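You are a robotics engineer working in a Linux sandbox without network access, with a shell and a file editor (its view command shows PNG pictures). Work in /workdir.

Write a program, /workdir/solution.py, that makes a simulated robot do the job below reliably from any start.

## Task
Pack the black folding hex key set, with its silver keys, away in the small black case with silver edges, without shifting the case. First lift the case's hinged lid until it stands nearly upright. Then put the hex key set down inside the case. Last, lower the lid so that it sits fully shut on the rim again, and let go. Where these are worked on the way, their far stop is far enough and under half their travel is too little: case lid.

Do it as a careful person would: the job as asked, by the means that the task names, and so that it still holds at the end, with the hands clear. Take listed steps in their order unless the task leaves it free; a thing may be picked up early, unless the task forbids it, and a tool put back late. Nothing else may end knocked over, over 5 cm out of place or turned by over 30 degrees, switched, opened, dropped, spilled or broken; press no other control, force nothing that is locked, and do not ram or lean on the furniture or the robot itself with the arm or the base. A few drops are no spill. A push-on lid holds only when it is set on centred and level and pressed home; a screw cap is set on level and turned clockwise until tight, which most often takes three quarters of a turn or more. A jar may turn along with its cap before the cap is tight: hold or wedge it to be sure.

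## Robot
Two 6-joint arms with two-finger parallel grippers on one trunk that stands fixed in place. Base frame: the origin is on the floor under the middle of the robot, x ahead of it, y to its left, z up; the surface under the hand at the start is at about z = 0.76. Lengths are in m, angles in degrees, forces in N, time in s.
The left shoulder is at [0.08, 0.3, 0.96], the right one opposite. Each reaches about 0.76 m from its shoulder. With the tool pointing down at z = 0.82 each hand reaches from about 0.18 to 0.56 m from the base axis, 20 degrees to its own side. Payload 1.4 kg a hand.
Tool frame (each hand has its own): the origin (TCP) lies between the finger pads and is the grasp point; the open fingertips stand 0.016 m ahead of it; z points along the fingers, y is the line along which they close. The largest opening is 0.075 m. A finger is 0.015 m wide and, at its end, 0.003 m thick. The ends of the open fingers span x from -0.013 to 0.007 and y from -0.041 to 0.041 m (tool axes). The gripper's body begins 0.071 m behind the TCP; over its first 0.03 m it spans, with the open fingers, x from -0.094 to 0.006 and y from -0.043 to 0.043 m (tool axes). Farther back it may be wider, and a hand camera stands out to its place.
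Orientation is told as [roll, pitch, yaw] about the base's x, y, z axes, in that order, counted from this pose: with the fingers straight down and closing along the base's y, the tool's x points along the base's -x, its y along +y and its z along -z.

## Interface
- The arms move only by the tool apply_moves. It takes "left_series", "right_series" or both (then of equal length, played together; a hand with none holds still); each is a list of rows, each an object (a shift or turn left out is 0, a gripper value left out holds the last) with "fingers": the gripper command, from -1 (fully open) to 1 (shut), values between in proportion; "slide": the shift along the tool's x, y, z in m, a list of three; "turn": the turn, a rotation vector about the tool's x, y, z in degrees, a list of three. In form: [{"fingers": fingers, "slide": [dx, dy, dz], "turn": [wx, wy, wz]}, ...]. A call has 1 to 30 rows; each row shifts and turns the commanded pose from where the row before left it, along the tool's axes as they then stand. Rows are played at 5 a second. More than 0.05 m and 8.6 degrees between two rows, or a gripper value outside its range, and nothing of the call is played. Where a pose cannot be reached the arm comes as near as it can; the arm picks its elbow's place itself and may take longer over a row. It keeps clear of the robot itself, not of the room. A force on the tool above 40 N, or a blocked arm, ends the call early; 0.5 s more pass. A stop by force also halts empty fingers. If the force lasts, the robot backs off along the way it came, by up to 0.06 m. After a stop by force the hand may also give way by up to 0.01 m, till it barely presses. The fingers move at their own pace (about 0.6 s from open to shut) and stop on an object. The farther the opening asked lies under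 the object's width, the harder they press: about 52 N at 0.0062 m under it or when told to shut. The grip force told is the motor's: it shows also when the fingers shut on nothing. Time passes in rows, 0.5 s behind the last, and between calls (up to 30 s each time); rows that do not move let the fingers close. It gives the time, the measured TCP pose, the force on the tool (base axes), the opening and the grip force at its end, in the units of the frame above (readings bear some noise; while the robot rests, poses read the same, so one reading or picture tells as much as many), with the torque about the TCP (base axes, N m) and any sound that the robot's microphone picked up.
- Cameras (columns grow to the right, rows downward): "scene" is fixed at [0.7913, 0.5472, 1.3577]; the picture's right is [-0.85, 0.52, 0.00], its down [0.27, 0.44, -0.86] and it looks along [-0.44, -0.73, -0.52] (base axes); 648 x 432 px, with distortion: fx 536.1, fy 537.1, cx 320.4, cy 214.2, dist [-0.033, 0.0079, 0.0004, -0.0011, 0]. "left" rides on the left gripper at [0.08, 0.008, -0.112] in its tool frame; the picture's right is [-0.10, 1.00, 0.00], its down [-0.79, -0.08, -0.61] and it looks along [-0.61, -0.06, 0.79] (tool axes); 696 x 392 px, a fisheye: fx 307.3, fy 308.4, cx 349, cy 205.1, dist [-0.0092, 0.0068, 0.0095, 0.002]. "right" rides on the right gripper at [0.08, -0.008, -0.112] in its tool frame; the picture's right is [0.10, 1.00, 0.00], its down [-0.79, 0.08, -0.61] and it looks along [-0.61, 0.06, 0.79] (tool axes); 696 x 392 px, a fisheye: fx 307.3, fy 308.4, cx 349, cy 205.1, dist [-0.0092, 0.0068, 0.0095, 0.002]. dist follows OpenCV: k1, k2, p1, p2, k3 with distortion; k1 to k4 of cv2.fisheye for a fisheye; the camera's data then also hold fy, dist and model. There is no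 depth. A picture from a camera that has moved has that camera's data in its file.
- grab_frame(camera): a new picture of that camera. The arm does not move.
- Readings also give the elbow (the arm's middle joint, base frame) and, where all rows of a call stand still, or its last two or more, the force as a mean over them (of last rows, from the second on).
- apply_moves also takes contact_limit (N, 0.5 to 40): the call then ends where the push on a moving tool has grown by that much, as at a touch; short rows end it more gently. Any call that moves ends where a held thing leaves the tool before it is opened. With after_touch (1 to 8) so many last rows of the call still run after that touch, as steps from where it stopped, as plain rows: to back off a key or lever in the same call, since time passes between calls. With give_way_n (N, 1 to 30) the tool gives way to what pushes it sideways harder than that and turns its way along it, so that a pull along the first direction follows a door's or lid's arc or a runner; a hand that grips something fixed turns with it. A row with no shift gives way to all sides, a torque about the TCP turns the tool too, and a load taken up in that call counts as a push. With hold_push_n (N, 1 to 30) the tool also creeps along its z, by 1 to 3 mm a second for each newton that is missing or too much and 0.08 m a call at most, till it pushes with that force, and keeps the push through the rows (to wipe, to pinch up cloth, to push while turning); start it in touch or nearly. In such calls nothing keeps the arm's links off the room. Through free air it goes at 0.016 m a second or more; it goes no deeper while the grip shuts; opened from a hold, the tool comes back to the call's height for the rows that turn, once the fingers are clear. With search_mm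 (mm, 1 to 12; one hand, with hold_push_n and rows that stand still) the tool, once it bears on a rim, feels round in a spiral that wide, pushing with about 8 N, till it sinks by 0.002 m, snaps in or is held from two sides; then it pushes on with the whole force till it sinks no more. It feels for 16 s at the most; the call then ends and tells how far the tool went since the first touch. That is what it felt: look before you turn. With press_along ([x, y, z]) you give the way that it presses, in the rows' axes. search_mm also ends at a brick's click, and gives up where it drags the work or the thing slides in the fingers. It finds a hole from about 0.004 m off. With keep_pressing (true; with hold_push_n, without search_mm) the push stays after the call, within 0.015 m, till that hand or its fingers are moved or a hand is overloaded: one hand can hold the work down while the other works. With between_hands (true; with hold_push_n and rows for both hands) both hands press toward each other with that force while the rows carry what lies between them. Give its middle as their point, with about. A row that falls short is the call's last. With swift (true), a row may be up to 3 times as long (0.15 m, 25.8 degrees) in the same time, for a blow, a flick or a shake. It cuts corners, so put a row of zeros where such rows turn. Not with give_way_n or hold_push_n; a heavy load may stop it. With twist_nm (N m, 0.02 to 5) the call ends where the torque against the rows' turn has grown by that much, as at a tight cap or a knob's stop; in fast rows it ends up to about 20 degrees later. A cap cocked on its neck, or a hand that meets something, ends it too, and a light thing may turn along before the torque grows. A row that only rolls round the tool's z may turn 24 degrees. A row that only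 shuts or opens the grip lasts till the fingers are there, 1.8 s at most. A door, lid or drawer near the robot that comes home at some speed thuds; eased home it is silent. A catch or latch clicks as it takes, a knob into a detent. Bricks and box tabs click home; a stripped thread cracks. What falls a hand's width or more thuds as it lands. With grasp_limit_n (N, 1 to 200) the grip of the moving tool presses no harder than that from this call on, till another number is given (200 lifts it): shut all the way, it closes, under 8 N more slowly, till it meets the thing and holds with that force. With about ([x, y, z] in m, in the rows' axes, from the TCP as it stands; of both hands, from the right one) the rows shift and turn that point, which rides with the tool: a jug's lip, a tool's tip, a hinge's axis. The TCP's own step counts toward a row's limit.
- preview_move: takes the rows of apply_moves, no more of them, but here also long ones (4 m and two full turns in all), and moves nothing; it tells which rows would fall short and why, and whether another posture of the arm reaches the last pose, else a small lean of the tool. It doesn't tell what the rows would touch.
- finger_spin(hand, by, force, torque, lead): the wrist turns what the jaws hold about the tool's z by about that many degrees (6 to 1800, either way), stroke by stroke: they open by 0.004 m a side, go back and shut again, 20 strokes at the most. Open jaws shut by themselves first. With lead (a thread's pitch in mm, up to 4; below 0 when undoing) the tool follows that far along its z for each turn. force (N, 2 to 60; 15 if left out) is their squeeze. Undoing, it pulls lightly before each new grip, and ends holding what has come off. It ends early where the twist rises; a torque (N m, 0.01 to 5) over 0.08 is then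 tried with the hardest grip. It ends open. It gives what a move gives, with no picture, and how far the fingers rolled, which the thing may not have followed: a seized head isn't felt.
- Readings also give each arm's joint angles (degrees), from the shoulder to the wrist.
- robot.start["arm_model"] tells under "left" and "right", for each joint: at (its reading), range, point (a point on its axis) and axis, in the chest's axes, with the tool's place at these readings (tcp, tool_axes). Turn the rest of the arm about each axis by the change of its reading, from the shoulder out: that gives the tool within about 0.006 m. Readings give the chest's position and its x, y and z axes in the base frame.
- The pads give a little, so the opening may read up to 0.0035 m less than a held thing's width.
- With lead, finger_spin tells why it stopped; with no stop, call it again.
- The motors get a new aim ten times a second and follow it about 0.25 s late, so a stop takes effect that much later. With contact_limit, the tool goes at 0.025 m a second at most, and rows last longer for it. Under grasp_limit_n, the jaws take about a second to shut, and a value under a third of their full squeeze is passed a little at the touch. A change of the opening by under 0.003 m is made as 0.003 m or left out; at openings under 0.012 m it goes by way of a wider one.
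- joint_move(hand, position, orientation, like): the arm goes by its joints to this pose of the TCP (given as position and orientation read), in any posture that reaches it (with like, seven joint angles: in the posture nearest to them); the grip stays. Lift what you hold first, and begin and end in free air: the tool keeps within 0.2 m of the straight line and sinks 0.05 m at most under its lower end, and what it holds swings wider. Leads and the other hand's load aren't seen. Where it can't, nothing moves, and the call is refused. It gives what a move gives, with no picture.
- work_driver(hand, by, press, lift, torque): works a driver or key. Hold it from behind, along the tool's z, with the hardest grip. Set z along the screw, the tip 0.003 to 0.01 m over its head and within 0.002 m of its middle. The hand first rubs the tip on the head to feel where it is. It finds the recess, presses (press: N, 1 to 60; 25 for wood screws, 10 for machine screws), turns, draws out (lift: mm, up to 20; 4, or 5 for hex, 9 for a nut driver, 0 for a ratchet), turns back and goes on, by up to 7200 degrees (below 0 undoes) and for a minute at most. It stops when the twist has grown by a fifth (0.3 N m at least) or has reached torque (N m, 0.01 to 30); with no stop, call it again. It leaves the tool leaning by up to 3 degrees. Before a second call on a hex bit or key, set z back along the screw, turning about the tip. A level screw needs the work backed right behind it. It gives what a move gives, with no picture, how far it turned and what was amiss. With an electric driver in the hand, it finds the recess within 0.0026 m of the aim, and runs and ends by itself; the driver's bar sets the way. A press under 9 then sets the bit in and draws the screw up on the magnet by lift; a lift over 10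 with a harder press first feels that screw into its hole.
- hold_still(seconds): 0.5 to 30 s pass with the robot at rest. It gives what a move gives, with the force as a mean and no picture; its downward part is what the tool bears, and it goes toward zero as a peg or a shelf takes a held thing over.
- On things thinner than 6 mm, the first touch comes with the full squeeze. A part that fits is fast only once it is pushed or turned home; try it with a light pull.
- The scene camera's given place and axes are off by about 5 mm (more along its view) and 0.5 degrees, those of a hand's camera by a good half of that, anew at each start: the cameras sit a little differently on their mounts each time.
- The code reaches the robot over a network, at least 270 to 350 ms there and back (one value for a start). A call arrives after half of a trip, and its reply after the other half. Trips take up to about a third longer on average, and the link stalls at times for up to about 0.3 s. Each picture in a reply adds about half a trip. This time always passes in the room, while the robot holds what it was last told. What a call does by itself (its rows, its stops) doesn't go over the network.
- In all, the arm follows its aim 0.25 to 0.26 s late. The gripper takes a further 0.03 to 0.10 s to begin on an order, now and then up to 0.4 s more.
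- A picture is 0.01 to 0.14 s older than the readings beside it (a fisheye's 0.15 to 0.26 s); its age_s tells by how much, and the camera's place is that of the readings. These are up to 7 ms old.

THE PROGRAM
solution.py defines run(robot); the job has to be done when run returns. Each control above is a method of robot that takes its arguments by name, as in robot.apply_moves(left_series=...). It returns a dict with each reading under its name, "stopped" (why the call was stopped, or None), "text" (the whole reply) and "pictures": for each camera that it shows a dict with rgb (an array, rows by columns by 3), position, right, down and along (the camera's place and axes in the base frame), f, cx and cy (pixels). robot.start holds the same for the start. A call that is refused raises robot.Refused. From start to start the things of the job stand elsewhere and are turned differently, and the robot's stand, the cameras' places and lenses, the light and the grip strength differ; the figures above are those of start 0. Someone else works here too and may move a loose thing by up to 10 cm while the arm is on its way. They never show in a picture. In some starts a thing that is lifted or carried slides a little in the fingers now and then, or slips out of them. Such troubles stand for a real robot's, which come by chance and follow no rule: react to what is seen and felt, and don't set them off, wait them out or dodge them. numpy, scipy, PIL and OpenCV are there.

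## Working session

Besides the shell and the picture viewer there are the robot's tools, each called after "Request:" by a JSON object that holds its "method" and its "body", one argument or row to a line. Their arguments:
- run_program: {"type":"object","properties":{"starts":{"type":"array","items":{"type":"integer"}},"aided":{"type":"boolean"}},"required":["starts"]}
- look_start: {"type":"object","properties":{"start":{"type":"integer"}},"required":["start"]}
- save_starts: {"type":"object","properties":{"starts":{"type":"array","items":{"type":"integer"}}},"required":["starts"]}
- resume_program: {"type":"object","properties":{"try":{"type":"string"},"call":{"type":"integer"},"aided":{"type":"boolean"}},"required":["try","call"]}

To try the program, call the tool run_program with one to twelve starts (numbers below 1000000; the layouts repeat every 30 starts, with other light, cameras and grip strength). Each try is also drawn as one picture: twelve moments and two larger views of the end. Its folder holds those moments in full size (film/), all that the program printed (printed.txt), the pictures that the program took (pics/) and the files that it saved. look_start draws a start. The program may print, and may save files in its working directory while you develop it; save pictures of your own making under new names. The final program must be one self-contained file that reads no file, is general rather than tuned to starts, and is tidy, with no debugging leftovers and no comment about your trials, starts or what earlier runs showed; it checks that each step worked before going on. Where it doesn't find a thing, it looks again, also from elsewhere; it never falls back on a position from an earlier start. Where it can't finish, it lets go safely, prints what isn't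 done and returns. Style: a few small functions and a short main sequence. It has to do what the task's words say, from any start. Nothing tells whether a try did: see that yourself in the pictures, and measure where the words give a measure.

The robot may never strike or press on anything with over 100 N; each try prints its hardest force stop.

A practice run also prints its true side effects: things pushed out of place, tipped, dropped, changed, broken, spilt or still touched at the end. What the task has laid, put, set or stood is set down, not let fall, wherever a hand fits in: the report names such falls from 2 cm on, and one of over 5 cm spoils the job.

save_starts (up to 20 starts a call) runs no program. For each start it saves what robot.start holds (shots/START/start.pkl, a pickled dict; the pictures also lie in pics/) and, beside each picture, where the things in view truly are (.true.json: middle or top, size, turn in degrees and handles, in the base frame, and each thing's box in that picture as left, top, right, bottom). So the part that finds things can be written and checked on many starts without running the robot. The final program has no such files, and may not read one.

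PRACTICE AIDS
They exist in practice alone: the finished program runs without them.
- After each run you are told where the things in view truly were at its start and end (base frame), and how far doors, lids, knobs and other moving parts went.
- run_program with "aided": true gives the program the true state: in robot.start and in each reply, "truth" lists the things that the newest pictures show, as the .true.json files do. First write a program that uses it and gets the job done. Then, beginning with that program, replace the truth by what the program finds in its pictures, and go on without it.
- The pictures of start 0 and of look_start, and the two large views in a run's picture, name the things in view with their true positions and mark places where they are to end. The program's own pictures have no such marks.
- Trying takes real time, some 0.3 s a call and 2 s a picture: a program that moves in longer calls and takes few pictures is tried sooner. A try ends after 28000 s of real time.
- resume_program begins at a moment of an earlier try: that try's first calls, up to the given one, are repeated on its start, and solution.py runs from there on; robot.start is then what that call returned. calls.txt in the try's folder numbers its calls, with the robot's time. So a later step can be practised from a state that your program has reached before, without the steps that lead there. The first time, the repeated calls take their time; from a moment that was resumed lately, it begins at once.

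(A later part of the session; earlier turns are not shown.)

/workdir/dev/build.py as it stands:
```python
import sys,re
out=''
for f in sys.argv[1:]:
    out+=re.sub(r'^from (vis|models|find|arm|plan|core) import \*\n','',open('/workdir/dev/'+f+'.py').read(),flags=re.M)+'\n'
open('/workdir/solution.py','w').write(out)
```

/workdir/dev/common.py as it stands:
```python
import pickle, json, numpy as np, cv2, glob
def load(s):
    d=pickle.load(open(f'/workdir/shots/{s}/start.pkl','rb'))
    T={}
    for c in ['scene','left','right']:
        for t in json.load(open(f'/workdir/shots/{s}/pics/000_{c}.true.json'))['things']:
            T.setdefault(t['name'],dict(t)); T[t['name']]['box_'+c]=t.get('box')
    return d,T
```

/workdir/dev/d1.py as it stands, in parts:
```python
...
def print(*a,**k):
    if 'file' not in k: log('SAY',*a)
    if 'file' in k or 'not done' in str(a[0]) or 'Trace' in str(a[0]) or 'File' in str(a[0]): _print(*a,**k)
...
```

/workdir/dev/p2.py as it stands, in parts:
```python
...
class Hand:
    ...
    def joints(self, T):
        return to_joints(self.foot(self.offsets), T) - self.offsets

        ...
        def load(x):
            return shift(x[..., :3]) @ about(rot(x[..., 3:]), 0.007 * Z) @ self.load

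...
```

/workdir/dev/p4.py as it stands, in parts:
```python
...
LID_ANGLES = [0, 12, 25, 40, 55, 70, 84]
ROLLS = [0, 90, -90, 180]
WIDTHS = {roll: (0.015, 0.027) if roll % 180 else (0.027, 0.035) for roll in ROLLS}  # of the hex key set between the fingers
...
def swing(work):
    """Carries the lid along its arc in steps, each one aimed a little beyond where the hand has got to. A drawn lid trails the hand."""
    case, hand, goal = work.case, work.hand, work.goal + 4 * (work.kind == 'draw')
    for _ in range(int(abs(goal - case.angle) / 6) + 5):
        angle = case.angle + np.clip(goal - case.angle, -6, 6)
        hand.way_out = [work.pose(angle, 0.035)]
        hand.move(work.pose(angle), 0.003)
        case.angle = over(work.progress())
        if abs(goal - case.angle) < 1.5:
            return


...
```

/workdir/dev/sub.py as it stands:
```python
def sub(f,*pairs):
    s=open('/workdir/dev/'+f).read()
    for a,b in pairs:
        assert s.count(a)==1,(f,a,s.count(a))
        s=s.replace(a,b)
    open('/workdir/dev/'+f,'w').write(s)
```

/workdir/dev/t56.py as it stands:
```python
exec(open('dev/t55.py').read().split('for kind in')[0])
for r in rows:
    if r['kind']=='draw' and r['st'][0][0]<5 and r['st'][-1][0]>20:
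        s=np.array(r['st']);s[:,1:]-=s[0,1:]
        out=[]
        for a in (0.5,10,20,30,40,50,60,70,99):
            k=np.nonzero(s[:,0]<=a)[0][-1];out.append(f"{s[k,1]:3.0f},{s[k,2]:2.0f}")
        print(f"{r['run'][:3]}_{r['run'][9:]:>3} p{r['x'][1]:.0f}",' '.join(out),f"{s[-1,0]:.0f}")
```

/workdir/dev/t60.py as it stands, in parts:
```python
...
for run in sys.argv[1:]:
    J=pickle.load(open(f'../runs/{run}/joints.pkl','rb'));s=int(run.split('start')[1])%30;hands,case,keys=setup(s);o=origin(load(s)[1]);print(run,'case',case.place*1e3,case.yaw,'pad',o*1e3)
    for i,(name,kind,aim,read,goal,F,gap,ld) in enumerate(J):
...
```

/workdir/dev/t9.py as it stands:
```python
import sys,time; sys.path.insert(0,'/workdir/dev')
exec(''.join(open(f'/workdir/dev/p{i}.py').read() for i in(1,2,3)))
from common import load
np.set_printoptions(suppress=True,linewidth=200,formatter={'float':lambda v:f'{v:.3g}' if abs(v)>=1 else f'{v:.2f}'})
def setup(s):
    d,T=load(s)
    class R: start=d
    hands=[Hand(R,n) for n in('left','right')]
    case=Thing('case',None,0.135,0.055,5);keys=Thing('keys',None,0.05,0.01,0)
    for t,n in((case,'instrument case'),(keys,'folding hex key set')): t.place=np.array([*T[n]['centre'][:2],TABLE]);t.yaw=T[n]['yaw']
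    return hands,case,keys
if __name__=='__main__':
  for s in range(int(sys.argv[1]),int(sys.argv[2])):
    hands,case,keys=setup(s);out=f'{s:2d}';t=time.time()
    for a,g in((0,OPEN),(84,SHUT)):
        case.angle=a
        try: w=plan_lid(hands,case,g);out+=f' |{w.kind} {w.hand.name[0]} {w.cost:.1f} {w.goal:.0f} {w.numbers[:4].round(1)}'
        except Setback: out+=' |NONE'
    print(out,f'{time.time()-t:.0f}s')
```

```bash
cd /workdir/dev; export OMP_NUM_THREADS=1 OPENBLAS_NUM_THREADS=1
cat > t67.py <<'E'
from t9 import *
import pickle,glob
for run in sorted(glob.glob('../runs/03[3-6]*')):
    J=pickle.load(open(run+'/joints.pkl','rb'))
    for i in range(2,len(J)-3):
        if 0.017<J[i][6]<0.023 and J[i-1][6]>0.03 and not J[i][7]:
            f=lambda k,j:f"{J[k][4][j]-J[k-1][3][j]:5.1f}:{J[k][2][j]-J[k][4][j]:5.2f}>{J[k][3][j]-J[k][4][j]:5.2f}"
            print(run[8:].replace('start',''),f'q{J[i][3][1]:.0f},{J[i][3][2]:.0f} S',*[f(k,1) for k in range(i-1,i+3)],' E',*[f(k,2) for k in range(i-1,i+2)])
E
python3 t67.py
```

```text
033_122 q60,34 S  -0.5:-0.94>-0.33  -0.5:-0.16> 0.07  -0.5:-0.78> 0.30  -1.2:-0.97> 0.38  E   2.2: 0.33> 0.19  -0.8:-0.63> 0.67  -0.6:-1.03>-0.74
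033_128 q81,20 S   2.9: 0.73>-0.42  -2.9:-0.86> 0.59  -1.9:-1.22> 0.49  -1.4:-1.51> 0.47  E  -3.6:-0.15> 0.13   3.9: 0.61>-0.23   1.9: 0.75> 0.01
033_128 q60,47 S   1.3: 0.77>-0.24  -1.8:-0.93> 0.18  -3.8:-1.04> 0.03  -4.0: 0.00> 0.90  E  -0.2:-0.60>-0.13   3.7: 0.25>-0.30  -0.9:-0.41>-0.22
033_129 q49,50 S  -0.6:-1.01>-0.58  -1.4:-0.66> 0.82  -1.6:-1.15> 0.58  -2.1:-1.49> 0.01  E   3.2: 0.47> 0.54   1.4: 0.15>-0.50   1.5: 0.44>-0.52
033_129 q62,40 S   0.3: 0.91>-0.11  -3.1:-0.86> 0.19  -2.7:-0.97> 0.09  -2.4:-1.02>-0.09  E   1.6: 0.16>-0.17   5.7: 0.27>-0.44   5.7: 0.53>-0.39
033_130 q50,49 S  -0.9:-0.97>-0.28  -1.6:-0.81> 0.79  -1.9:-1.28> 0.06  -1.9:-1.31> 0.38  E   3.6: 0.27> 0.11   1.6: 0.20>-0.56   2.0: 0.54> 0.34
033_130 q54,50 S   0.4: 0.69>-0.09  -2.9:-1.10> 0.12  -2.4:-1.17>-0.30  -1.7:-0.99>-0.13  E   1.5: 0.75>-0.63   6.7: 1.13>-0.14   5.9: 1.22> 0.38
033_140 q62,38 S  -0.3:-0.75> 0.25  -1.8:-0.90> 0.38  -1.0:-1.12> 0.38  -1.6:-1.35> 0.34  E   3.3: 0.30>-0.98   1.7: 0.88> 0.73  -0.1:-0.17>-0.11
033_143 q72,29 S   0.9: 0.77>-0.11  -2.3:-1.01> 0.61  -1.7:-1.37> 0.43  -1.2:-1.63> 0.10  E   0.5: 0.45>-0.05   2.8: 0.48>-0.39   2.0: 0.71>-0.06
033_143 q54,49 S   0.4: 0.93> 0.02  -3.2:-0.92> 0.39  -3.0:-1.15> 0.02  -2.5:-1.16>-0.12  E   2.0: 0.33>-0.38   6.2: 0.56>-0.81   6.6: 1.04> 0.20
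033_143 q59,44 S   0.4: 0.83> 0.10  -2.9:-1.07> 0.45  -2.5:-1.34> 0.44  -2.6:-1.61>-0.07  E   1.6: 0.19>-0.44   4.9: 0.45>-0.36   4.3: 0.67>-0.61
033_145 q60,38 S   0.1: 0.52> 0.36  -2.7:-1.28> 0.04  -1.7:-1.30> 0.59  -1.8:-1.65> 0.01  E   3.7: 0.55>-0.14   3.4: 0.63> 0.24   2.5: 0.49>-0.60
033_145 q44,69 S   0.8: 0.75>-0.08  -1.9:-0.99> 0.04  -1.3:-1.00> 0.11  -1.1:-1.05>-0.30  E   1.4: 0.42>-0.55   4.8: 0.75>-0.13   4.0: 0.83>-0.14
034_152 q60,35 S  -0.4:-1.08>-0.38  -1.0:-0.85> 0.20  -1.1:-0.97> 0.43  -1.3:-1.23> 0.25  E   1.8: 0.14>-0.02   1.1: 0.16> 0.08   1.1: 0.11>-0.14
034_158 q67,32 S  -0.2:-0.78>-0.21  -2.3:-0.72> 0.50  -1.8:-1.02> 0.21  -1.0:-1.14> 0.35  E   2.5: 0.42> 0.17   3.2: 0.32>-0.10   2.2: 0.38> 0.68
034_159 q44,63 S  -0.2:-0.81>-0.34  -1.8:-0.77> 0.38  -1.8:-0.98> 0.61  -2.0:-1.33>-0.26  E   2.2:-0.10>-0.34   2.9: 0.10>-0.18   2.4: 0.21>-0.49
034_160 q46,59 S  -0.2:-0.87>-0.07  -2.2:-0.81> 0.42  -1.6:-1.05> 0.10  -2.0:-1.09> 0.14  E   2.3: 0.16>-0.47   3.4: 0.44> 0.40   1.5: 0.20> 0.23
034_170 q61,40 S  -0.3:-0.96>-0.11  -2.5:-0.90> 0.67  -1.6:-1.30> 0.36  -1.7:-1.51> 0.08  E   3.2: 0.56>-0.05   3.7: 0.59>-0.18   1.7: 0.70> 0.21
034_173 q72,30 S   0.8: 0.89>-0.04  -2.4:-0.93> 0.37  -1.5:-1.15> 0.29  -1.1:-1.32> 0.06  E   1.2: 0.46>-0.10   2.8: 0.51> 0.47   1.1: 0.23> 0.11
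034_173 q48,62 S   0.5: 0.85>-0.20  -2.3:-0.87> 0.44  -2.0:-1.12> 0.12  -1.6:-1.17>-0.10  E   1.0: 0.08> 0.15   5.7:-0.01>-1.05   5.4: 0.62>-0.50
034_175 q48,56 S  -0.6:-1.20>-0.17  -2.3:-1.10> 0.55  -1.8:-1.42>-0.18  -1.9:-1.28> 0.11  E   3.3: 0.75> 0.20   3.0: 0.63>-0.43   2.5: 0.89> 0.71
034_175 q25,107 S   1.4: 0.77> 0.03  -0.9:-0.60> 0.20  -0.4:-0.72>-0.28  -5.4:-0.49> 0.53  E   0.2: 0.30>-0.13   3.0: 0.38>-0.30   2.2: 0.55>-0.13
034_175 q46,71 S   0.9: 0.51>-0.07  -1.1:-1.27>-0.39  -3.5:-1.00>-0.00  -4.0: 0.00> 0.70  E   0.4: 0.57>-0.34   2.7: 0.77> 0.31  -2.0:-0.25> 0.17
034_178 q64,35 S  -0.2:-1.19>-0.46  -2.0:-0.91> 0.40  -1.3:-1.15> 0.55  -1.4:-1.48> 0.40  E   2.8: 0.87> 0.68   2.7: 0.47> 0.33   1.1: 0.27>-0.17
035_188 q82,18 S   2.8: 0.94>-0.68  -3.1:-0.49> 0.36  -1.8:-0.71> 0.97  -1.0:-1.30> 0.67  E  -3.0:-0.24> 0.99   3.9: 0.01> 0.47   1.4:-0.27>-0.40
035_188 q57,46 S   0.6: 1.00>-0.02  -3.0:-0.83> 0.29  -2.3:-1.00>-0.24  -1.7:-0.85> 0.00  E   0.6: 0.31>-0.29   7.1: 0.48>-0.36   5.5: 0.70> 0.46
035_188 q60,47 S   0.9: 0.89>-0.22  -2.1:-0.81> 0.05  -1.4:-0.85> 0.17  -0.2:-0.83>-0.13  E  -0.0:-0.09>-0.09   4.9: 0.40>-0.06   3.4: 0.44>-0.59
035_189 q44,64 S  -0.0:-0.21>-0.36  -1.7:-0.68> 0.62  -1.7:-1.05> 0.18  -1.6:-1.14> 0.27  E   2.6: 0.46> 0.46   2.0: 0.19>-0.21   1.8: 0.31> 0.08
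035_203 q72,28 S   0.9: 0.91>-0.36  -2.1:-0.72> 0.96  -1.7:-1.30>-0.09  -1.5:-1.25> 0.15  E   0.6: 0.21> 0.64   2.1:-0.17>-1.02   2.1: 0.44> 0.53
035_203 q48,64 S   0.7: 0.92> 0.02  -2.3:-0.93> 0.13  -2.0:-0.99> 0.11  -1.4:-1.04> 0.04  E   0.6:-0.08>-0.51   5.6: 0.23>-0.45   5.5: 0.50>-0.39
035_205 q60,38 S  -0.9:-1.18>-0.01  -2.3:-1.17> 0.53  -1.7:-1.49> 0.24  -1.5:-1.64>-0.05  E   3.8: 0.27>-0.38   3.5: 0.50>-0.21   2.2: 0.62> 0.19
035_205 q41,79 S   0.8: 0.81>-0.18  -0.9:-0.80> 0.09  -0.5:-0.85>-0.11   0.0: 0.14> 0.08  E   0.7: 0.56> 0.11   3.9: 0.50>-0.32   3.5: 0.69>-0.30
035_218 q82,18 S   3.0: 0.70>-0.67  -3.0:-0.74> 0.59  -2.0:-1.09> 0.57  -1.0:-1.43> 0.44  E  -4.1:-0.48> 0.56   4.2: 0.02>-0.08   1.9: 0.07> 0.10
035_218 q57,47 S   0.7: 1.01>-0.18  -2.6:-0.72> 0.53  -2.0:-1.04>-0.18  -1.8:-0.94>-0.04  E   0.4: 0.06> 0.07   6.2: 0.02>-1.02   4.9: 0.63> 0.12
035_218 q60,46 S   1.0: 0.89>-0.03  -2.3:-0.93> 0.27  -1.7:-1.09>-0.27   0.3: 0.91>-0.17  E  -0.9:-0.88>-0.56   5.5: 0.30>-0.76   4.5: 0.75> 0.06
036_173 q71,30 S   0.7: 0.94>-0.27  -2.1:-0.73> 0.83  -2.3:-1.23> 0.05  -1.2:-1.26> 0.42  E   0.7:-0.20>-0.10   2.9:-0.14>-0.80   3.0: 0.34> 0.60
036_188 q82,18 S   2.9: 1.03> 0.79  -4.7:-1.28>-0.46  -1.5:-1.00> 0.48  -1.0:-1.29> 0.66  E  -4.1:-1.05>-2.42   7.8: 1.24> 1.82   0.8: 0.15> 0.29
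036_188 q57,44 S  -0.2:-0.79> 0.16  -5.1:-1.06>-0.08  -2.9:-1.01>-0.09  -1.5:-0.96> 0.08  E   2.3:-0.08>-1.35  13.7: 0.73> 0.02   9.3: 0.72> 0.12
036_205 q61,38 S  -0.8:-1.18> 0.11  -2.5:-1.25> 0.75  -1.6:-1.70> 0.37  -1.6:-1.92>-0.12  E   4.0: 0.41>-0.41   3.5: 0.65>-0.65   2.0: 1.04>-0.08
036_205 q35,84 S   0.6: 0.75>-0.03  -1.3:-0.83> 0.10   0.2: 0.68> 0.20   0.5: 0.58>-0.03  E   0.8: 0.25>-0.24   7.8: 0.40>-0.52   7.1: 0.71> 0.13
036_218 q82,19 S   3.0: 0.65>-0.14  -3.5:-1.11> 0.24  -2.1:-1.25> 0.49  -1.4:-1.54> 0.12  E  -4.8:-0.80>-0.63   5.4: 0.42> 0.59   1.9: 0.07>-0.16
036_218 q57,46 S  -0.2:-0.94>-0.11  -4.9:-0.93>-0.03  -2.4:-0.91> 0.10  -1.6:-0.97>-0.02  E   2.3: 0.29>-0.55  13.4: 0.62> 0.42   7.6: 0.37>-0.72
036_248 q82,18 S   2.4: 0.74>-0.64  -3.1:-0.72> 0.38  -2.2:-0.95> 0.55  -1.0:-1.27> 0.61  E  -2.8:-0.12> 0.40   4.5: 0.48> 0.32   2.2: 0.29> 0.14
036_248 q55,48 S  -0.2:-1.03>-0.17  -4.9:-0.93>-0.09  -2.5:-0.87> 0.02  -1.4:-0.89>-0.13  E   1.6: 0.11>-0.62  13.8: 0.49> 0.08   8.8: 0.44>-0.60
```

```bash
cd /workdir/dev; python3 - <<'E'
from sub import sub
sub('p4.py',('''    for _ in range(int(abs(goal - case.angle) / 6) + 5):''','''    if work.kind == 'draw' and case.angle < 20:
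        hand.bias = hand.bias - LID_WEIGHT
    for _ in range(int(abs(goal - case.angle) / 6) + 5):'''),
("ROLLS = [","LID_WEIGHT = np.array([0, 0.45, 0, 0, 0, 0])  # by how many degrees it bends the joints of a stretched arm\nROLLS = ["))
E
cd ..; python3 dev/build.py p1 p2 p3 p4 d1 d2
```

```text
(no output)
```

Request:
{"method": "run_program", "body": {
  "starts": [218,248,189,200],
  "aided": true
}}

```text
start 218: the program ran to its end; ended at 154 s after 71 calls; force stops 0; side effects: none; picture: runs/037_start218/film.png
truly, at the start (base frame, m): case lid middle [0.728, 0.059, 0.861], turned to -0.0 degrees (shut 0.0, open 88.0); folding hex key set middle [0.554, -0.016, 0.77], turned 95.0 degrees; instrument case middle [0.728, 0.059, 0.805], turned 93.0 degrees; cycle key middle [0.482, -0.392, 0.82], slid to -0.0 (shut 0.0, open 0.003); close key middle [0.506, -0.368, 0.82], slid to -0.0 (shut 0.0, open 0.003); mode switch middle [0.455, -0.421, 0.823], slid to 0.0 (shut 0.0, open 0.016); open key middle [0.529, -0.345, 0.82], slid to -0.0 (shut 0.0, open 0.003); printed wedge middle [0.312, -0.24, 0.764], turned -135.0 degrees; claw driver middle [0.502, -0.403, 0.788], turned -135.0 degrees; driver power switch middle [0.485, -0.451, 0.823], slid to 0.0 (shut 0.0, open 0.016); steel base plate middle [0.354, -0.527, 0.766], turned -135.0 degrees; wooden test cylinder middle [0.654, -0.449, 0.815], turned -135.0 degrees; thin hex key middle [0.549, -0.005, 0.782], turned to 13.0 degrees (shut 0.0, open 180.0); thick hex key middle [0.555, -0.008, 0.781], turned to 9.0 degrees (shut 0.0, open 180.0); thinnest hex key middle [0.544, -0.002, 0.782], turned to 17.0 degrees (shut 0.0, open 180.0); thickest hex key middle [0.561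, -0.011, 0.779], turned to 3.8 degrees (shut 0.0, open 180.0)
truly, at the end (base frame, m): case lid middle [0.673, 0.063, 0.888], turned to 85.0 degrees (shut 0.0, open 88.0); folding hex key set middle [0.554, -0.016, 0.77], turned 95.0 degrees; instrument case middle [0.718, 0.062, 0.805], turned 89.0 degrees; printed wedge middle [0.312, -0.24, 0.764], turned -135.0 degrees; mode switch middle [0.455, -0.421, 0.823], slid to 0.0 (shut 0.0, open 0.016); cycle key middle [0.482, -0.392, 0.82], slid to -0.0 (shut 0.0, open 0.003); close key middle [0.506, -0.368, 0.82], slid to -0.0 (shut 0.0, open 0.003); driver power switch middle [0.485, -0.451, 0.823], slid to 0.0 (shut 0.0, open 0.016); open key middle [0.529, -0.345, 0.82], slid to -0.0 (shut 0.0, open 0.003); claw driver middle [0.502, -0.403, 0.788], turned -135.0 degrees; steel base plate middle [0.354, -0.527, 0.766], turned -135.0 degrees
truly, parts that move: case lid turns from 0 (shut) to 88 (open) degrees: -0 at the start, -0 to 85 on the way, 85 at the end; cycle key slides from 0 (shut) to 3 (open) mm: -0 at the start, -0 to -0 on the way, -0 at the end; close key slides from 0 (shut) to 3 (open) mm: -0 at the start, -0 to -0 on the way, -0 at the end; mode switch slides from 0 (shut) to 16 (open) mm: 0 at the start, 0 to 0 on the way, 0 at the end; open key slides from 0 (shut) to 3 (open) mm: -0 at the start, -0 to -0 on the way, -0 at the end; driver power switch slides from 0 (shut) to 16 (open) mm: 0 at the start, 0 to 0 on the way, 0 at the end; thin hex key turns from 0 (shut) to 180 (open) degrees: 13 at the start, 13 to 13 on the way, 13 at the end; thick hex key turns from 0 (shut) to 180 (open) degrees: 9 at the start, 9 to 9 on the way, 9 at the end

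start 248: the program ran to its end; ended at 151 s after 69 calls; force stops 0; side effects: none; picture: runs/037_start248/film.png
truly, at the start (base frame, m): case lid middle [0.728, 0.059, 0.861], turned to -0.0 degrees (shut 0.0, open 88.0); folding hex key set middle [0.554, -0.016, 0.77], turned 95.0 degrees; instrument case middle [0.728, 0.059, 0.805], turned 93.0 degrees; cycle key middle [0.482, -0.392, 0.82], slid to -0.0 (shut 0.0, open 0.003); close key middle [0.506, -0.368, 0.82], slid to -0.0 (shut 0.0, open 0.003); mode switch middle [0.455, -0.421, 0.823], slid to 0.0 (shut 0.0, open 0.016); printed wedge middle [0.312, -0.24, 0.764], turned -135.0 degrees; open key middle [0.529, -0.345, 0.82], slid to -0.0 (shut 0.0, open 0.003); claw driver middle [0.502, -0.403, 0.788], turned -135.0 degrees; driver power switch middle [0.485, -0.451, 0.823], slid to 0.0 (shut 0.0, open 0.016); steel base plate middle [0.354, -0.527, 0.766], turned -135.0 degrees; wooden test cylinder middle [0.654, -0.449, 0.815], turned -135.0 degrees; thin hex key middle [0.549, -0.005, 0.782], turned to 13.0 degrees (shut 0.0, open 180.0); thick hex key middle [0.555, -0.008, 0.781], turned to 9.0 degrees (shut 0.0, open 180.0); thinnest hex key middle [0.544, -0.002, 0.782], turned to 17.0 degrees (shut 0.0, open 180.0); thickest hex key middle [0.561, -0.011, 0.779], turned to 3.8 degrees (shut 0.0, open 180.0)
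truly, at the end (base frame, m): case lid middle [0.675, 0.061, 0.888], turned to 84.7 degrees (shut 0.0, open 88.0); folding hex key set middle [0.554, -0.016, 0.77], turned 95.0 degrees; instrument case middle [0.72, 0.061, 0.805], turned 90.0 degrees; printed wedge middle [0.312, -0.24, 0.764], turned -135.0 degrees; mode switch middle [0.455, -0.421, 0.823], slid to 0.0 (shut 0.0, open 0.016); cycle key middle [0.482, -0.392, 0.82], slid to -0.0 (shut 0.0, open 0.003); close key middle [0.506, -0.368, 0.82], slid to -0.0 (shut 0.0, open 0.003); driver power switch middle [0.485, -0.451, 0.823], slid to 0.0 (shut 0.0, open 0.016); open key middle [0.529, -0.345, 0.82], slid to -0.0 (shut 0.0, open 0.003); claw driver middle [0.502, -0.403, 0.788], turned -135.0 degrees; steel base plate middle [0.354, -0.527, 0.766], turned -135.0 degrees
truly, parts that move: case lid turns from 0 (shut) to 88 (open) degrees: -0 at the start, -0 to 84.7 on the way, 84.7 at the end; cycle key slides from 0 (shut) to 3 (open) mm: -0 at the start, -0 to -0 on the way, -0 at the end; close key slides from 0 (shut) to 3 (open) mm: -0 at the start, -0 to -0 on the way, -0 at the end; mode switch slides from 0 (shut) to 16 (open) mm: 0 at the start, 0 to 0 on the way, 0 at the end; open key slides from 0 (shut) to 3 (open) mm: -0 at the start, -0 to -0 on the way, -0 at the end; driver power switch slides from 0 (shut) to 16 (open) mm: 0 at the start, 0 to 0 on the way, 0 at the end; thin hex key turns from 0 (shut) to 180 (open) degrees: 13 at the start, 13 to 13 on the way, 13 at the end; thick hex key turns from 0 (shut) to 180 (open) degrees: 9 at the start, 9 to 9 on the way, 9 at the end

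start 189: the program ran to its end; ended at 140 s after 60 calls; force stops 0; side effects: none; picture: runs/037_start189/film.png
truly, at the start (base frame, m): case lid middle [0.611, -0.161, 0.861], turned to -0.0 degrees (shut 0.0, open 88.0); folding hex key set middle [0.663, 0.037, 0.77], turned -45.0 degrees; instrument case middle [0.611, -0.161, 0.805], turned 67.0 degrees; cycle key middle [0.518, -0.356, 0.82], slid to -0.0 (shut 0.0, open 0.003); close key middle [0.541, -0.333, 0.82], slid to -0.0 (shut 0.0, open 0.003); printed wedge middle [0.347, -0.204, 0.764], turned -135.0 degrees; open key middle [0.564, -0.31, 0.82], slid to -0.0 (shut 0.0, open 0.003); claw driver middle [0.537, -0.368, 0.788], turned -135.0 degrees; steel base plate middle [0.39, -0.491, 0.766], turned -135.0 degrees; wooden test cylinder middle [0.689, -0.414, 0.815], turned -135.0 degrees; flat mailer middle [0.474, -0.647, 0.781], turned -107.0 degrees; socket middle [0.708, 0.1, 0.774], turned -135.0 degrees; driver mains cord middle [0.737, -0.487, 0.917]; thickest hex key middle [0.661, 0.029, 0.779], turned to 3.8 degrees (shut 0.0, open 180.0); thick hex key middle [0.668, 0.031, 0.781], turned to 9.0 degrees (shut 0.0, open 180.0); thin hex key middle [0.674, 0.032, 0.782], turned to 13.0 degrees (shut 0.0, open 180.0)
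truly, at the end (base frame, m): case lid middle [0.564, -0.143, 0.888], turned to 88.0 degrees (shut 0.0, open 88.0); folding hex key set middle [0.663, 0.037, 0.77], turned -45.0 degrees; instrument case middle [0.608, -0.161, 0.805], turned 67.0 degrees; mode switch middle [0.491, -0.386, 0.823], slid to 0.0 (shut 0.0, open 0.016); printed wedge middle [0.347, -0.204, 0.764], turned -135.0 degrees; cycle key middle [0.518, -0.356, 0.82], slid to -0.0 (shut 0.0, open 0.003); close key middle [0.541, -0.333, 0.82], slid to -0.0 (shut 0.0, open 0.003); driver power switch middle [0.52, -0.416, 0.823], slid to 0.0 (shut 0.0, open 0.016); open key middle [0.564, -0.31, 0.82], slid to -0.0 (shut 0.0, open 0.003); steel base plate middle [0.39, -0.491, 0.766], turned -135.0 degrees; claw driver middle [0.537, -0.368, 0.788], turned -135.0 degrees
truly, parts that move: case lid turns from 0 (shut) to 88 (open) degrees: -0 at the start, -0 to 88 on the way, 88 at the end; cycle key slides from 0 (shut) to 3 (open) mm: -0 at the start, -0 to -0 on the way, -0 at the end; close key slides from 0 (shut) to 3 (open) mm: -0 at the start, -0 to -0 on the way, -0 at the end; open key slides from 0 (shut) to 3 (open) mm: -0 at the start, -0 to -0 on the way, -0 at the end; thickest hex key turns from 0 (shut) to 180 (open) degrees: 3.8 at the start, 3.8 to 3.8 on the way, 3.8 at the end; thick hex key turns from 0 (shut) to 180 (open) degrees: 9 at the start, 9 to 9 on the way, 9 at the end; thin hex key turns from 0 (shut) to 180 (open) degrees: 13 at the start, 13 to 13 on the way, 13 at the end; mode switch slides from 0 (shut) to 16 (open) mm: 0 at the start, 0 to 0 on the way, 0 at the end

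start 200: the program ran to its end; ended at 156 s after 69 calls; force stops 0; side effects: none; picture: runs/037_start200/film.png
truly, at the start (base frame, m): case lid middle [0.682, 0.116, 0.861], turned to -0.0 degrees (shut 0.0, open 88.0); folding hex key set middle [0.501, 0.076, 0.77], turned 6.0 degrees; instrument case middle [0.682, 0.117, 0.805], turned 62.0 degrees; mode switch middle [0.42, -0.315, 0.823], slid to 0.0 (shut 0.0, open 0.016); cycle key middle [0.447, -0.286, 0.82], slid to -0.0 (shut 0.0, open 0.003); driver power switch middle [0.45, -0.345, 0.823], slid to 0.0 (shut 0.0, open 0.016); close key middle [0.47, -0.262, 0.82], slid to -0.0 (shut 0.0, open 0.003); claw driver middle [0.467, -0.297, 0.788], turned -135.0 degrees; open key middle [0.494, -0.239, 0.82], slid to -0.0 (shut 0.0, open 0.003); steel base plate middle [0.319, -0.421, 0.766], turned -135.0 degrees; wooden test cylinder middle [0.619, -0.343, 0.815], turned -135.0 degrees; printed wedge middle [0.276, -0.134, 0.764], turned -135.0 degrees; thinnest hex key middle [0.515, 0.086, 0.782], turned to 17.0 degrees (shut 0.0, open 180.0); thin hex key middle [0.512, 0.081, 0.782], turned to 13.0 degrees (shut 0.0, open 180.0); thick hex key middle [0.509, 0.076, 0.781], turned to 9.0 degrees (shut 0.0, open 180.0); thickest hex key middle [0.506, 0.069, 0.779], turned to 3.8 degrees (shut 0.0, open 180.0)
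truly, at the end (base frame, m): case lid middle [0.637, 0.148, 0.888], turned to 88.0 degrees (shut 0.0, open 88.0); folding hex key set middle [0.501, 0.076, 0.77], turned 6.0 degrees; instrument case middle [0.677, 0.122, 0.805], turned 57.0 degrees; mode switch middle [0.42, -0.315, 0.823], slid to 0.0 (shut 0.0, open 0.016); cycle key middle [0.447, -0.286, 0.82], slid to -0.0 (shut 0.0, open 0.003); driver power switch middle [0.45, -0.345, 0.823], slid to 0.0 (shut 0.0, open 0.016); close key middle [0.47, -0.262, 0.82], slid to -0.0 (shut 0.0, open 0.003); open key middle [0.494, -0.239, 0.82], slid to -0.0 (shut 0.0, open 0.003); steel base plate middle [0.319, -0.421, 0.766], turned -135.0 degrees; claw driver middle [0.467, -0.297, 0.788], turned -135.0 degrees; printed wedge middle [0.276, -0.134, 0.764], turned -135.0 degrees; plain carton middle [0.378, -0.658, 1.02], turned -107.0 degrees; supply carton middle [0.388, -0.654, 0.894], turned -107.0 degrees; wooden test cylinder middle [0.619, -0.343, 0.815], turned -135.0 degrees; flat mailer middle [0.403, -0.576, 0.781], turned -107.0 degrees; driver mains cord middle [0.667, -0.416, 0.917]
truly, parts that move: case lid turns from 0 (shut) to 88 (open) degrees: -0 at the start, -0 to 88 on the way, 88 at the end; mode switch slides from 0 (shut) to 16 (open) mm: 0 at the start, 0 to 0 on the way, 0 at the end; cycle key slides from 0 (shut) to 3 (open) mm: -0 at the start, -0 to -0 on the way, -0 at the end; driver power switch slides from 0 (shut) to 16 (open) mm: 0 at the start, 0 to 0 on the way, 0 at the end; close key slides from 0 (shut) to 3 (open) mm: -0 at the start, -0 to -0 on the way, -0 at the end; open key slides from 0 (shut) to 3 (open) mm: -0 at the start, -0 to -0 on the way, -0 at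 the end; thinnest hex key turns from 0 (shut) to 180 (open) degrees: 17 at the start, 17 to 17 on the way, 17 at the end; thin hex key turns from 0 (shut) to 180 (open) degrees: 13 at the start, 13 to 13 on the way, 13 at the end
```

```bash
cd /workdir; python3 dev/t56.py 36; for r in runs/037*; do python3 dev/sl.py $r | tr '\n' '|'; echo; done; cd dev; python3 t59.py 36
```

```text
036_173 p-73  -1,-0  -2, 4  -3, 3  -3, 3  -3, 3  -3, 3  -3, 3  -3, 3  -3, 3 78
036_188 p-84   2, 6   3, 7   4, 6   4, 5   4, 5   4, 5   4, 5   4, 6   4, 6 63
036_205 p-59   0, 0  -1, 2  -1, 2  -1, 1   0, 0   0, 0   0, 0   0, 0  -0, 2 74
036_218 p-84  -1, 0   3, 6   3, 5   3, 4   3, 4   3, 4   3, 4   3, 4   3, 4 65
036_248 p-84   1, 4   3, 6   3, 5   3, 5   3, 5   3, 5   3, 5   4, 7   4, 7 68
037_189 p-43   0, 0  -1, 2  -1, 2  -1, 2  -1, 2  -1, 2  -1, 2  -1, 3  -1, 3 77
037_200 p-59   0, 0  -1, 3  -1, 3  -1, 3  -1, 3  -1, 3  -0, 3   1, 5   2, 7 78
037_218 p-84  -2, 0   2, 6   2, 4   2, 4   3, 5   3, 5   3, 5   3, 6   3, 6 70
037_248 p-84  -1, 0   3, 6   3, 5   3, 3   3, 3   3, 3   3, 4   4, 4   4, 4 62
== runs/037_start189| 5 draw r p-43 s0.4 g86 -0->77 d[-1.  3.] y0 z0 [the held thing left the tool]| 35 lift r p14 s0.2 g86 77->88 d[0. 0.] y0 z0 |[60] end lid 88 case [-1.2 2.8 0.0] y0 hex [203.8 26.7 10.0] y-112 t0|
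== runs/037_start200| 9 draw l p-59 s0.3 g86 -0->78 d[2. 7.] y-5 z1 [the held thing left the tool]| 43 lift r p4 s0.6 g86 78->88 d[0. 0.] y0 z0 |[69] end lid 88 case [2.1 6.8 0.0] y-5 hex [-134.4 122.6 10.0] y-51 t0|
== runs/037_start218| 5 draw l p-84 s-0.0 g86 -0->70 d[3. 6.] y-3 z0 [the held thing left the tool]| 38 draw l p-70 s0.8 g86 70->85 d[0. 4.] y-1 z0 |[71] end lid 85 case [3.5 9.8 0.0] y-4 hex [-80.9 162.6 10.0] y6 t0|
== runs/037_start248| 5 draw l p-84 s-0.0 g86 -0->62 d[4. 4.] y-1 z0 [the held thing left the tool]| 36 draw l p-71 s0.5 g86 62->85 d[-2.  4.] y-2 z0 |[69] end lid 85 case [2.4 7.9 0.0] y-3 hex [-77.0 166.0 10.0] y5 t0|
036_start188 L8 sock 6 (10, 'l', 'gap34', 126)
036_start218 L8 sock 3 (10, 'l', 'gap34', 126)
036_start248 L8 sock 3 (9, 'l', 'gap34', 126)
037_start218 L8 sock 4 (10, 'l', 'gap34', 126)
037_start248 L8 sock 3 (9, 'l', 'gap34', 126)
```

```bash
cd /workdir && wc -l dev/p*.py dev/d*.py && grep -n "LID_WEIGHT" dev/*.py && cat dev/p4.py
```

```text
  338 dev/p1.py
  233 dev/p2.py
  315 dev/p3.py
  320 dev/p4.py
  105 dev/d1.py
    1 dev/d2.py
   15 dev/dbg.py
   42 dev/drop.py
 1369 total
dev/p4.py:4:LID_WEIGHT = np.array([0, 0.45, 0, 0, 0, 0])  # by how many degrees it bends the joints of a stretched arm
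dev/p4.py:125:        hand.bias = hand.bias - LID_WEIGHT
# ---------------------------------------------------------------- the job

LID_ANGLES = [0, 12, 25, 40, 55, 70, 84]
LID_WEIGHT = np.array([0, 0.45, 0, 0, 0, 0])  # by how many degrees it bends the joints of a stretched arm
ROLLS = [0, 90, -90, 180]
WIDTHS = {roll: (0.015, 0.027) if roll % 180 else (0.027, 0.035) for roll in ROLLS}  # of the hex key set between the fingers
AWKWARD, HOPELESS = 16, 65  # costs of putting the set in: a better grasp is sought above the first, and needed above the second


class Bench:
    """The two hands and the two things, with the ways to get about and to look for them."""

    def __init__(self, robot):
        self.robot, self.hands = robot, [Hand(robot, name) for name in ('left', 'right')]
        self.case = Thing('case', lambda T, a: [(BODY, T), (LID, T @ hinged(a))], 0.135, 0.055, 5)
        self.keys = Thing('hex key set', lambda T, a: [(KEYS, T @ rolled(a))], 0.05, 0.01, 0)
        self.top = None
        self.tried, self.alarms = [], 0  # in the present step: the strokes begun, and the close looks that failed
        self.released = False  # whether the hex key set has left the fingers over the case

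    @property
    def carrier(self):
        return next((hand for hand in self.hands if hand.load is not None), None)

    def steer(self, hand, goal):
        if norm(hand.aim - goal) > 0.1:
            for corner in [goal] if self.case.place is None else plan_path(hand, goal, self.case):
                hand.jump(corner)

    def park(self, but=None):
        for hand in self.hands:
            if hand is not but:
                self.steer(hand, PARKED)

    def travel(self, hand, goal):
        """Takes a hand to joint angles, once the other one is out of the way."""
        self.park(but=hand)
        self.steer(hand, goal)

    def hiding(self, thing, margin=0.004):
        """What stands in the way of a look at a thing."""
        if thing is self.case:
            return []
        parts = ((0, RIM, 0), (RIM - margin, LID_TOP, self.case.angle))
        return [([slab(HIDDEN, (low, high + margin), margin)], self.case.pose @ hinged(angle)) for low, high, angle in parts]

    def scene(self):
        self.park(but=self.carrier)
        return Picture(self.robot.grab_frame(camera='scene')['pictures']['scene'])

    def views(self):
        """Pictures to search, with their doubt and mask: of the whole scene, then of the hands' cameras from several places."""
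        yield self.scene(), 0.5, self.carrier.mask() if self.carrier else []
        for shoulder, elbow, pitch in ((-5, 95, 45), (20, 65, 50)):
            for heading in (45, 20):
                for hand in self.hands:
                    self.travel(hand, np.array([-hand.side * heading, shoulder, elbow, pitch, 0, 0]))
                    yield hand.picture(), 3, hand.mask()

    def spot(self, thing, pic, doubt, mask):
        """Searches one picture for a thing."""
        score, x = max((thing.search(pic, angle, doubt, mask + self.hiding(thing, 0.012)) for angle in thing.angles), key=lambda result: result[0])
        if score < (0.55 if thing is self.case else 0.68):
            return False
        thing.place, thing.yaw, thing.angle, thing.only_spotted = x[:3], x[3], x[7], True
        return True

    def find(self, thing):
        if not any(self.spot(thing, *view) for view in self.views()):
            raise NotFound(f'the {thing.name} was not found')

    def measure(self, hand, thing, near):
        """Takes a hand's camera to a thing and gives the score of that look."""
        if hand.load is None and near is not None:
            hand.grip(WIDE)
        self.travel(hand, plan_view(hand, thing, self.case, self.top, hand.read if near is None else hand.joints(near)))
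        return hand.look(thing, 0.012, thing.angles if hand.load is None else [thing.angle], self.hiding(thing)) or 0

    def survey(self, hand, thing, near=None):
        """Measures a thing; if it has gone from its place, finds it anew and has the step start again."""
        yaw = thing.yaw
        if self.measure(hand, thing, near) < SEEN:
            if not self.spot(thing, hand.picture(), 2, hand.mask()):
                self.find(thing)
            raise Setback(f'the {thing.name} was not where it had been')
        if abs(thing.yaw - yaw) > 90:
            raise Setback(f'the {thing.name} stands the other way round')

    def confirm(self, hand, thing):
        """Measures a thing once more from close by. Less is asked of such a look each time that it has sent the hand back."""
        score = hand.look(thing, 0.003, [thing.angle], self.hiding(thing))
        if score is not None and score < SEEN - 0.12 * self.alarms:
            self.alarms += 1
            raise Setback(f'the {thing.name} was not clearly seen from close by')

    def recover(self):
        """Notes a lost load, frees the fingers and draws the hands back from their work."""
        for hand in self.hands:
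            if hand.load is not None:
                hand.note(self.robot.hold_still(seconds=1))
            if hand.load is not None and (hand.gap < EMPTY or not hand.shut):
                self.released = over_case(self.case, place(hand.pose() @ hand.load, KEYS_MIDDLE), 0.01)[0]
                hand.load, self.keys.angles = None, ROLLS
            if hand.load is None and hand.shut and hand.gap > EMPTY:
                hand.grip(min(hand.gap + 0.014, WIDE))
            while hand.way_out:
                hand.move(hand.way_out.pop(), 0.01)


def find_things(bench):
    """Finds both things, and notes where other things lie that must not be taken for the hex key set later."""
    case, keys = bench.case, bench.keys
    bench.find(case)
    bench.find(keys)
    pic, both = bench.scene(), bench.hiding(keys, 0.012) + [(KEYS_MASK, keys.pose @ shift(0.012 * k)) for k in (X, -X, Y, -Y)]
    bench.top = Top(pic, keys)
    keys.may_be = lambda at: on_top(at) & ~over_case(case, at, 0.01) & (pic.covered(at, both) | ~pic.shows(pic.wood == 0, at))
    return True


def swing(work):
    """Carries the lid along its arc in steps, each one aimed a little beyond where the hand has got to. A drawn lid trails the hand."""
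    case, hand, goal = work.case, work.hand, work.goal + 4 * (work.kind == 'draw')
    if work.kind == 'draw' and case.angle < 20:
        hand.bias = hand.bias - LID_WEIGHT
    for _ in range(int(abs(goal - case.angle) / 6) + 5):
        angle = case.angle + np.clip(goal - case.angle, -6, 6)
        hand.way_out = [work.pose(angle, 0.035)]
        hand.move(work.pose(angle), 0.003)
        case.angle = over(work.progress())
        if abs(goal - case.angle) < 1.5:
            return


def turn_lid(bench, goal, tolerance):
    """Turns the lid toward the goal in one stroke; tells whether it is then seen to be there."""
    case = bench.case
    work = plan_lid(bench.hands, case, goal, bench.tried)
    if work is None:
        bench.find(case)
        raise Setback('the lid is out of reach')
    hand, tolerance = work.hand, tolerance * (1 + 0.15 * len(bench.tried))
    bench.tried.append((work.kind, hand))
    bench.survey(hand, case, work.pose(case.angle))
    if abs(case.angle - work.start) > 10:
        return abs(case.angle - over(goal)) < tolerance
    work = LidWork(work.kind, hand, case, case.angle, work.goal)
    if work.cost > 1.5 * NO_PLAN:
        raise Setback('the lid is out of reach')
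    hand.grip(work.gap)
    bench.travel(hand, hand.joints(work.pose(case.angle, 0.04)))
    hand.way_out = [hand.pose()]
    for away in (0.025, 0.013):
        hand.move(work.pose(case.angle, away))
        bench.confirm(hand, case)
        work.adjust()
    hand.move(work.pose(case.angle, 0.007), 0.004, tries=2)
    hand.move(work.pose(case.angle, -0.003 if work.kind == 'draw' and case.angle < 20 else -0.001), 0.003)
    case.angles = LID_ANGLES
    if work.gap:
        hand.grip(0, force=PINCH_FORCE)
        if not 0.016 < hand.gap < 0.024:
            raise Setback('the fingers missed the tab')
    swing(work)
    bench.recover()
    bench.survey(hand, case)
    return abs(case.angle - over(goal)) < tolerance


def take_keys(bench, hand, x):
    """Takes the hex key set up with this grasp."""
    case, keys = bench.case, bench.keys

    def above(height):
        return backed(pick_pose(keys.pose, x), height)

    if strain(hand.joints(above(0.01))) > NO_PLAN or pick_cost(hand, case, keys.pose, x) > 1.7 * NO_PLAN:
        raise Setback('the hex key set is out of reach')
    beside_case = clearance(case, place(keys.pose, KEYS_POINTS), case.angle).min() < 0.03
    hand.grip(pick_gap(x))
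    bench.travel(hand, hand.joints(above(0.1 if beside_case and pick_cost(hand, case, keys.pose, x, 0.1) < NO_PLAN else 0.05)))
    hand.way_out = [hand.pose()]
    for height in (0.04, 0.025, 0):
        bench.confirm(hand, keys)
        hand.move(above(height), 0.004, tries=2 if height else 4)
    hand.grip(0)
    rolls = [roll for roll, (low, high) in WIDTHS.items() if low < hand.gap < high]
    if keys.angle not in rolls:
        hand.grip(pick_gap(x))
        keys.angles, keys.only_spotted = rolls or ROLLS, True
        raise Setback('the fingers did not shut on the hex key set as it was seen')
    hand.load, hand.rest, keys.place = held(keys.angle, x), hand.pose(), None
    bench.recover()


def lay_back(bench):
    """Sets what a hand holds down on the top, at its resting place."""
    if hand := bench.carrier:
        bench.travel(hand, hand.joints(backed(hand.rest, 0.045)))
        hand.way_out = [hand.pose()]
        hand.move(hand.rest, 0.004, tries=3)
        hand.grip(PICK_GAP)
        hand.load = None
        bench.recover()


def lay_handy(bench, cost_now):
    """Moves the hex key set to a bare place from which it goes much better into the case; tells whether there was one."""
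    case, keys = bench.case, bench.keys
    cost, hand, x, lying = plan_regrasp(bench.hands, keys, case, Top(bench.scene(), keys))
    if cost_now - cost < min(0.4 * cost_now, 10):
        return False
    bench.survey(hand, keys, pick_pose(keys.pose, x))
    lying[2, 3] = keys.place[2]
    take_keys(bench, hand, x)
    hand.rest = lying @ grasp(x)
    lay_back(bench)
    return True


def pick_keys(bench):
    """Takes the hex key set up with the hand and the grasp that suit the case best; or first lays it more handily."""
    case, keys = bench.case, bench.keys
    if keys.place is None:
        bench.find(keys)
    cost, x, hand = plan_pick(bench.hands, keys, case, bench.top)
    if cost < AWKWARD or not lay_handy(bench, cost):
        bench.survey(hand, keys, pick_pose(keys.pose, x))
        take_keys(bench, hand, plan_pick([hand], keys, case, bench.top)[1])


def lower_keys(bench, hand):
    """Lowers the held set as deep into the case as the hand gets, and lets go."""
    case = bench.case

    def plan(bounds):
        hand.look_at_load()
        cost, x = cheapest(lambda x: placing_cost(hand, case, bench.top, hand.load, x), *bounds, 10000)
        down, above, _ = placing(case, bench.top, hand.load, x[None])
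        if cost > HOPELESS or strain(hand.joints(np.r_[down, above])).max() > NO_PLAN:
            bench.recover()
            lay_back(bench)
            raise Setback('the set cannot be put in as it is held')
        return x, down[0], above[0]

    x, down, above = plan(PLACINGS)
    bench.survey(hand, case, above)
    x, down, above = plan(PLACINGS)
    bench.travel(hand, hand.joints(RAISED @ above))
    for height in 0.035, 0.015, 0:
        hand.way_out = [RAISED @ above]
        hand.move(shift(height * Z) @ above, tries=2)
        bench.confirm(hand, case)
        x, down, above = plan(around(x, *PLACINGS))
    hand.way_out = [RAISED @ above, above]
    for share in 0, 0.5, 1:
        hand.move(above + share * (down - above), 0.004, tries=2)
    hand.grip(RELEASE_GAP)
    hand.load, bench.keys.angles, bench.released = None, ROLLS, True
    bench.recover()


def lies_outside(bench):
    """Whether the hex key set is seen on the top: in the whole scene, and then clearly from close by."""
    keys = bench.keys
    if not bench.spot(keys, *next(bench.views())):
        return False
    _, x, hand = plan_pick(bench.hands, keys, bench.case, bench.top)
    return bench.measure(hand, keys, pick_pose(keys.pose, x)) > 0.58


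def put_keys(bench):
    """Does the next thing toward having the hex key set in the case; tells whether it is in."""
    if bench.released:
        bench.released = not lies_outside(bench)
        return bench.released
    if bench.case.angle < OPEN - 12:
        lay_back(bench)
        turn_lid(bench, OPEN, 4)
    elif bench.carrier:
        lower_keys(bench, bench.carrier)
    else:
        pick_keys(bench)
    return False


def clear_hands(bench):
    lay_back(bench)
    bench.park()
    return True


def attempt(bench, task, tries, step, *arguments):
    """Repeats a step until it has been seen to work; tells whether it has."""
    bench.tried, bench.alarms = [], 0
    while tries:
        tries -= 1
        try:
            bench.recover()
            if step(bench, *arguments):
                return True
        except Setback as setback:
            print(f'{task}: {setback}')
            if isinstance(setback, NotFound):
                tries //= 3
    return False


STEPS = [('finding the things', 6, find_things), ('opening the lid', 10, turn_lid, OPEN, 4),
         ('putting the hex key set in', 30, put_keys), ('shutting the lid', 10, turn_lid, SHUT, 2.5)]


def run(robot):
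    bench, steps = Bench(robot), list(STEPS)
    while steps and attempt(bench, *steps[0]):
        steps.pop(0)
    if not attempt(bench, 'clearing the hands', 5, clear_hands):
        steps.append(('clearing the hands',))
    if steps:
        print('not done:', ', '.join(step[0] for step in steps))
```

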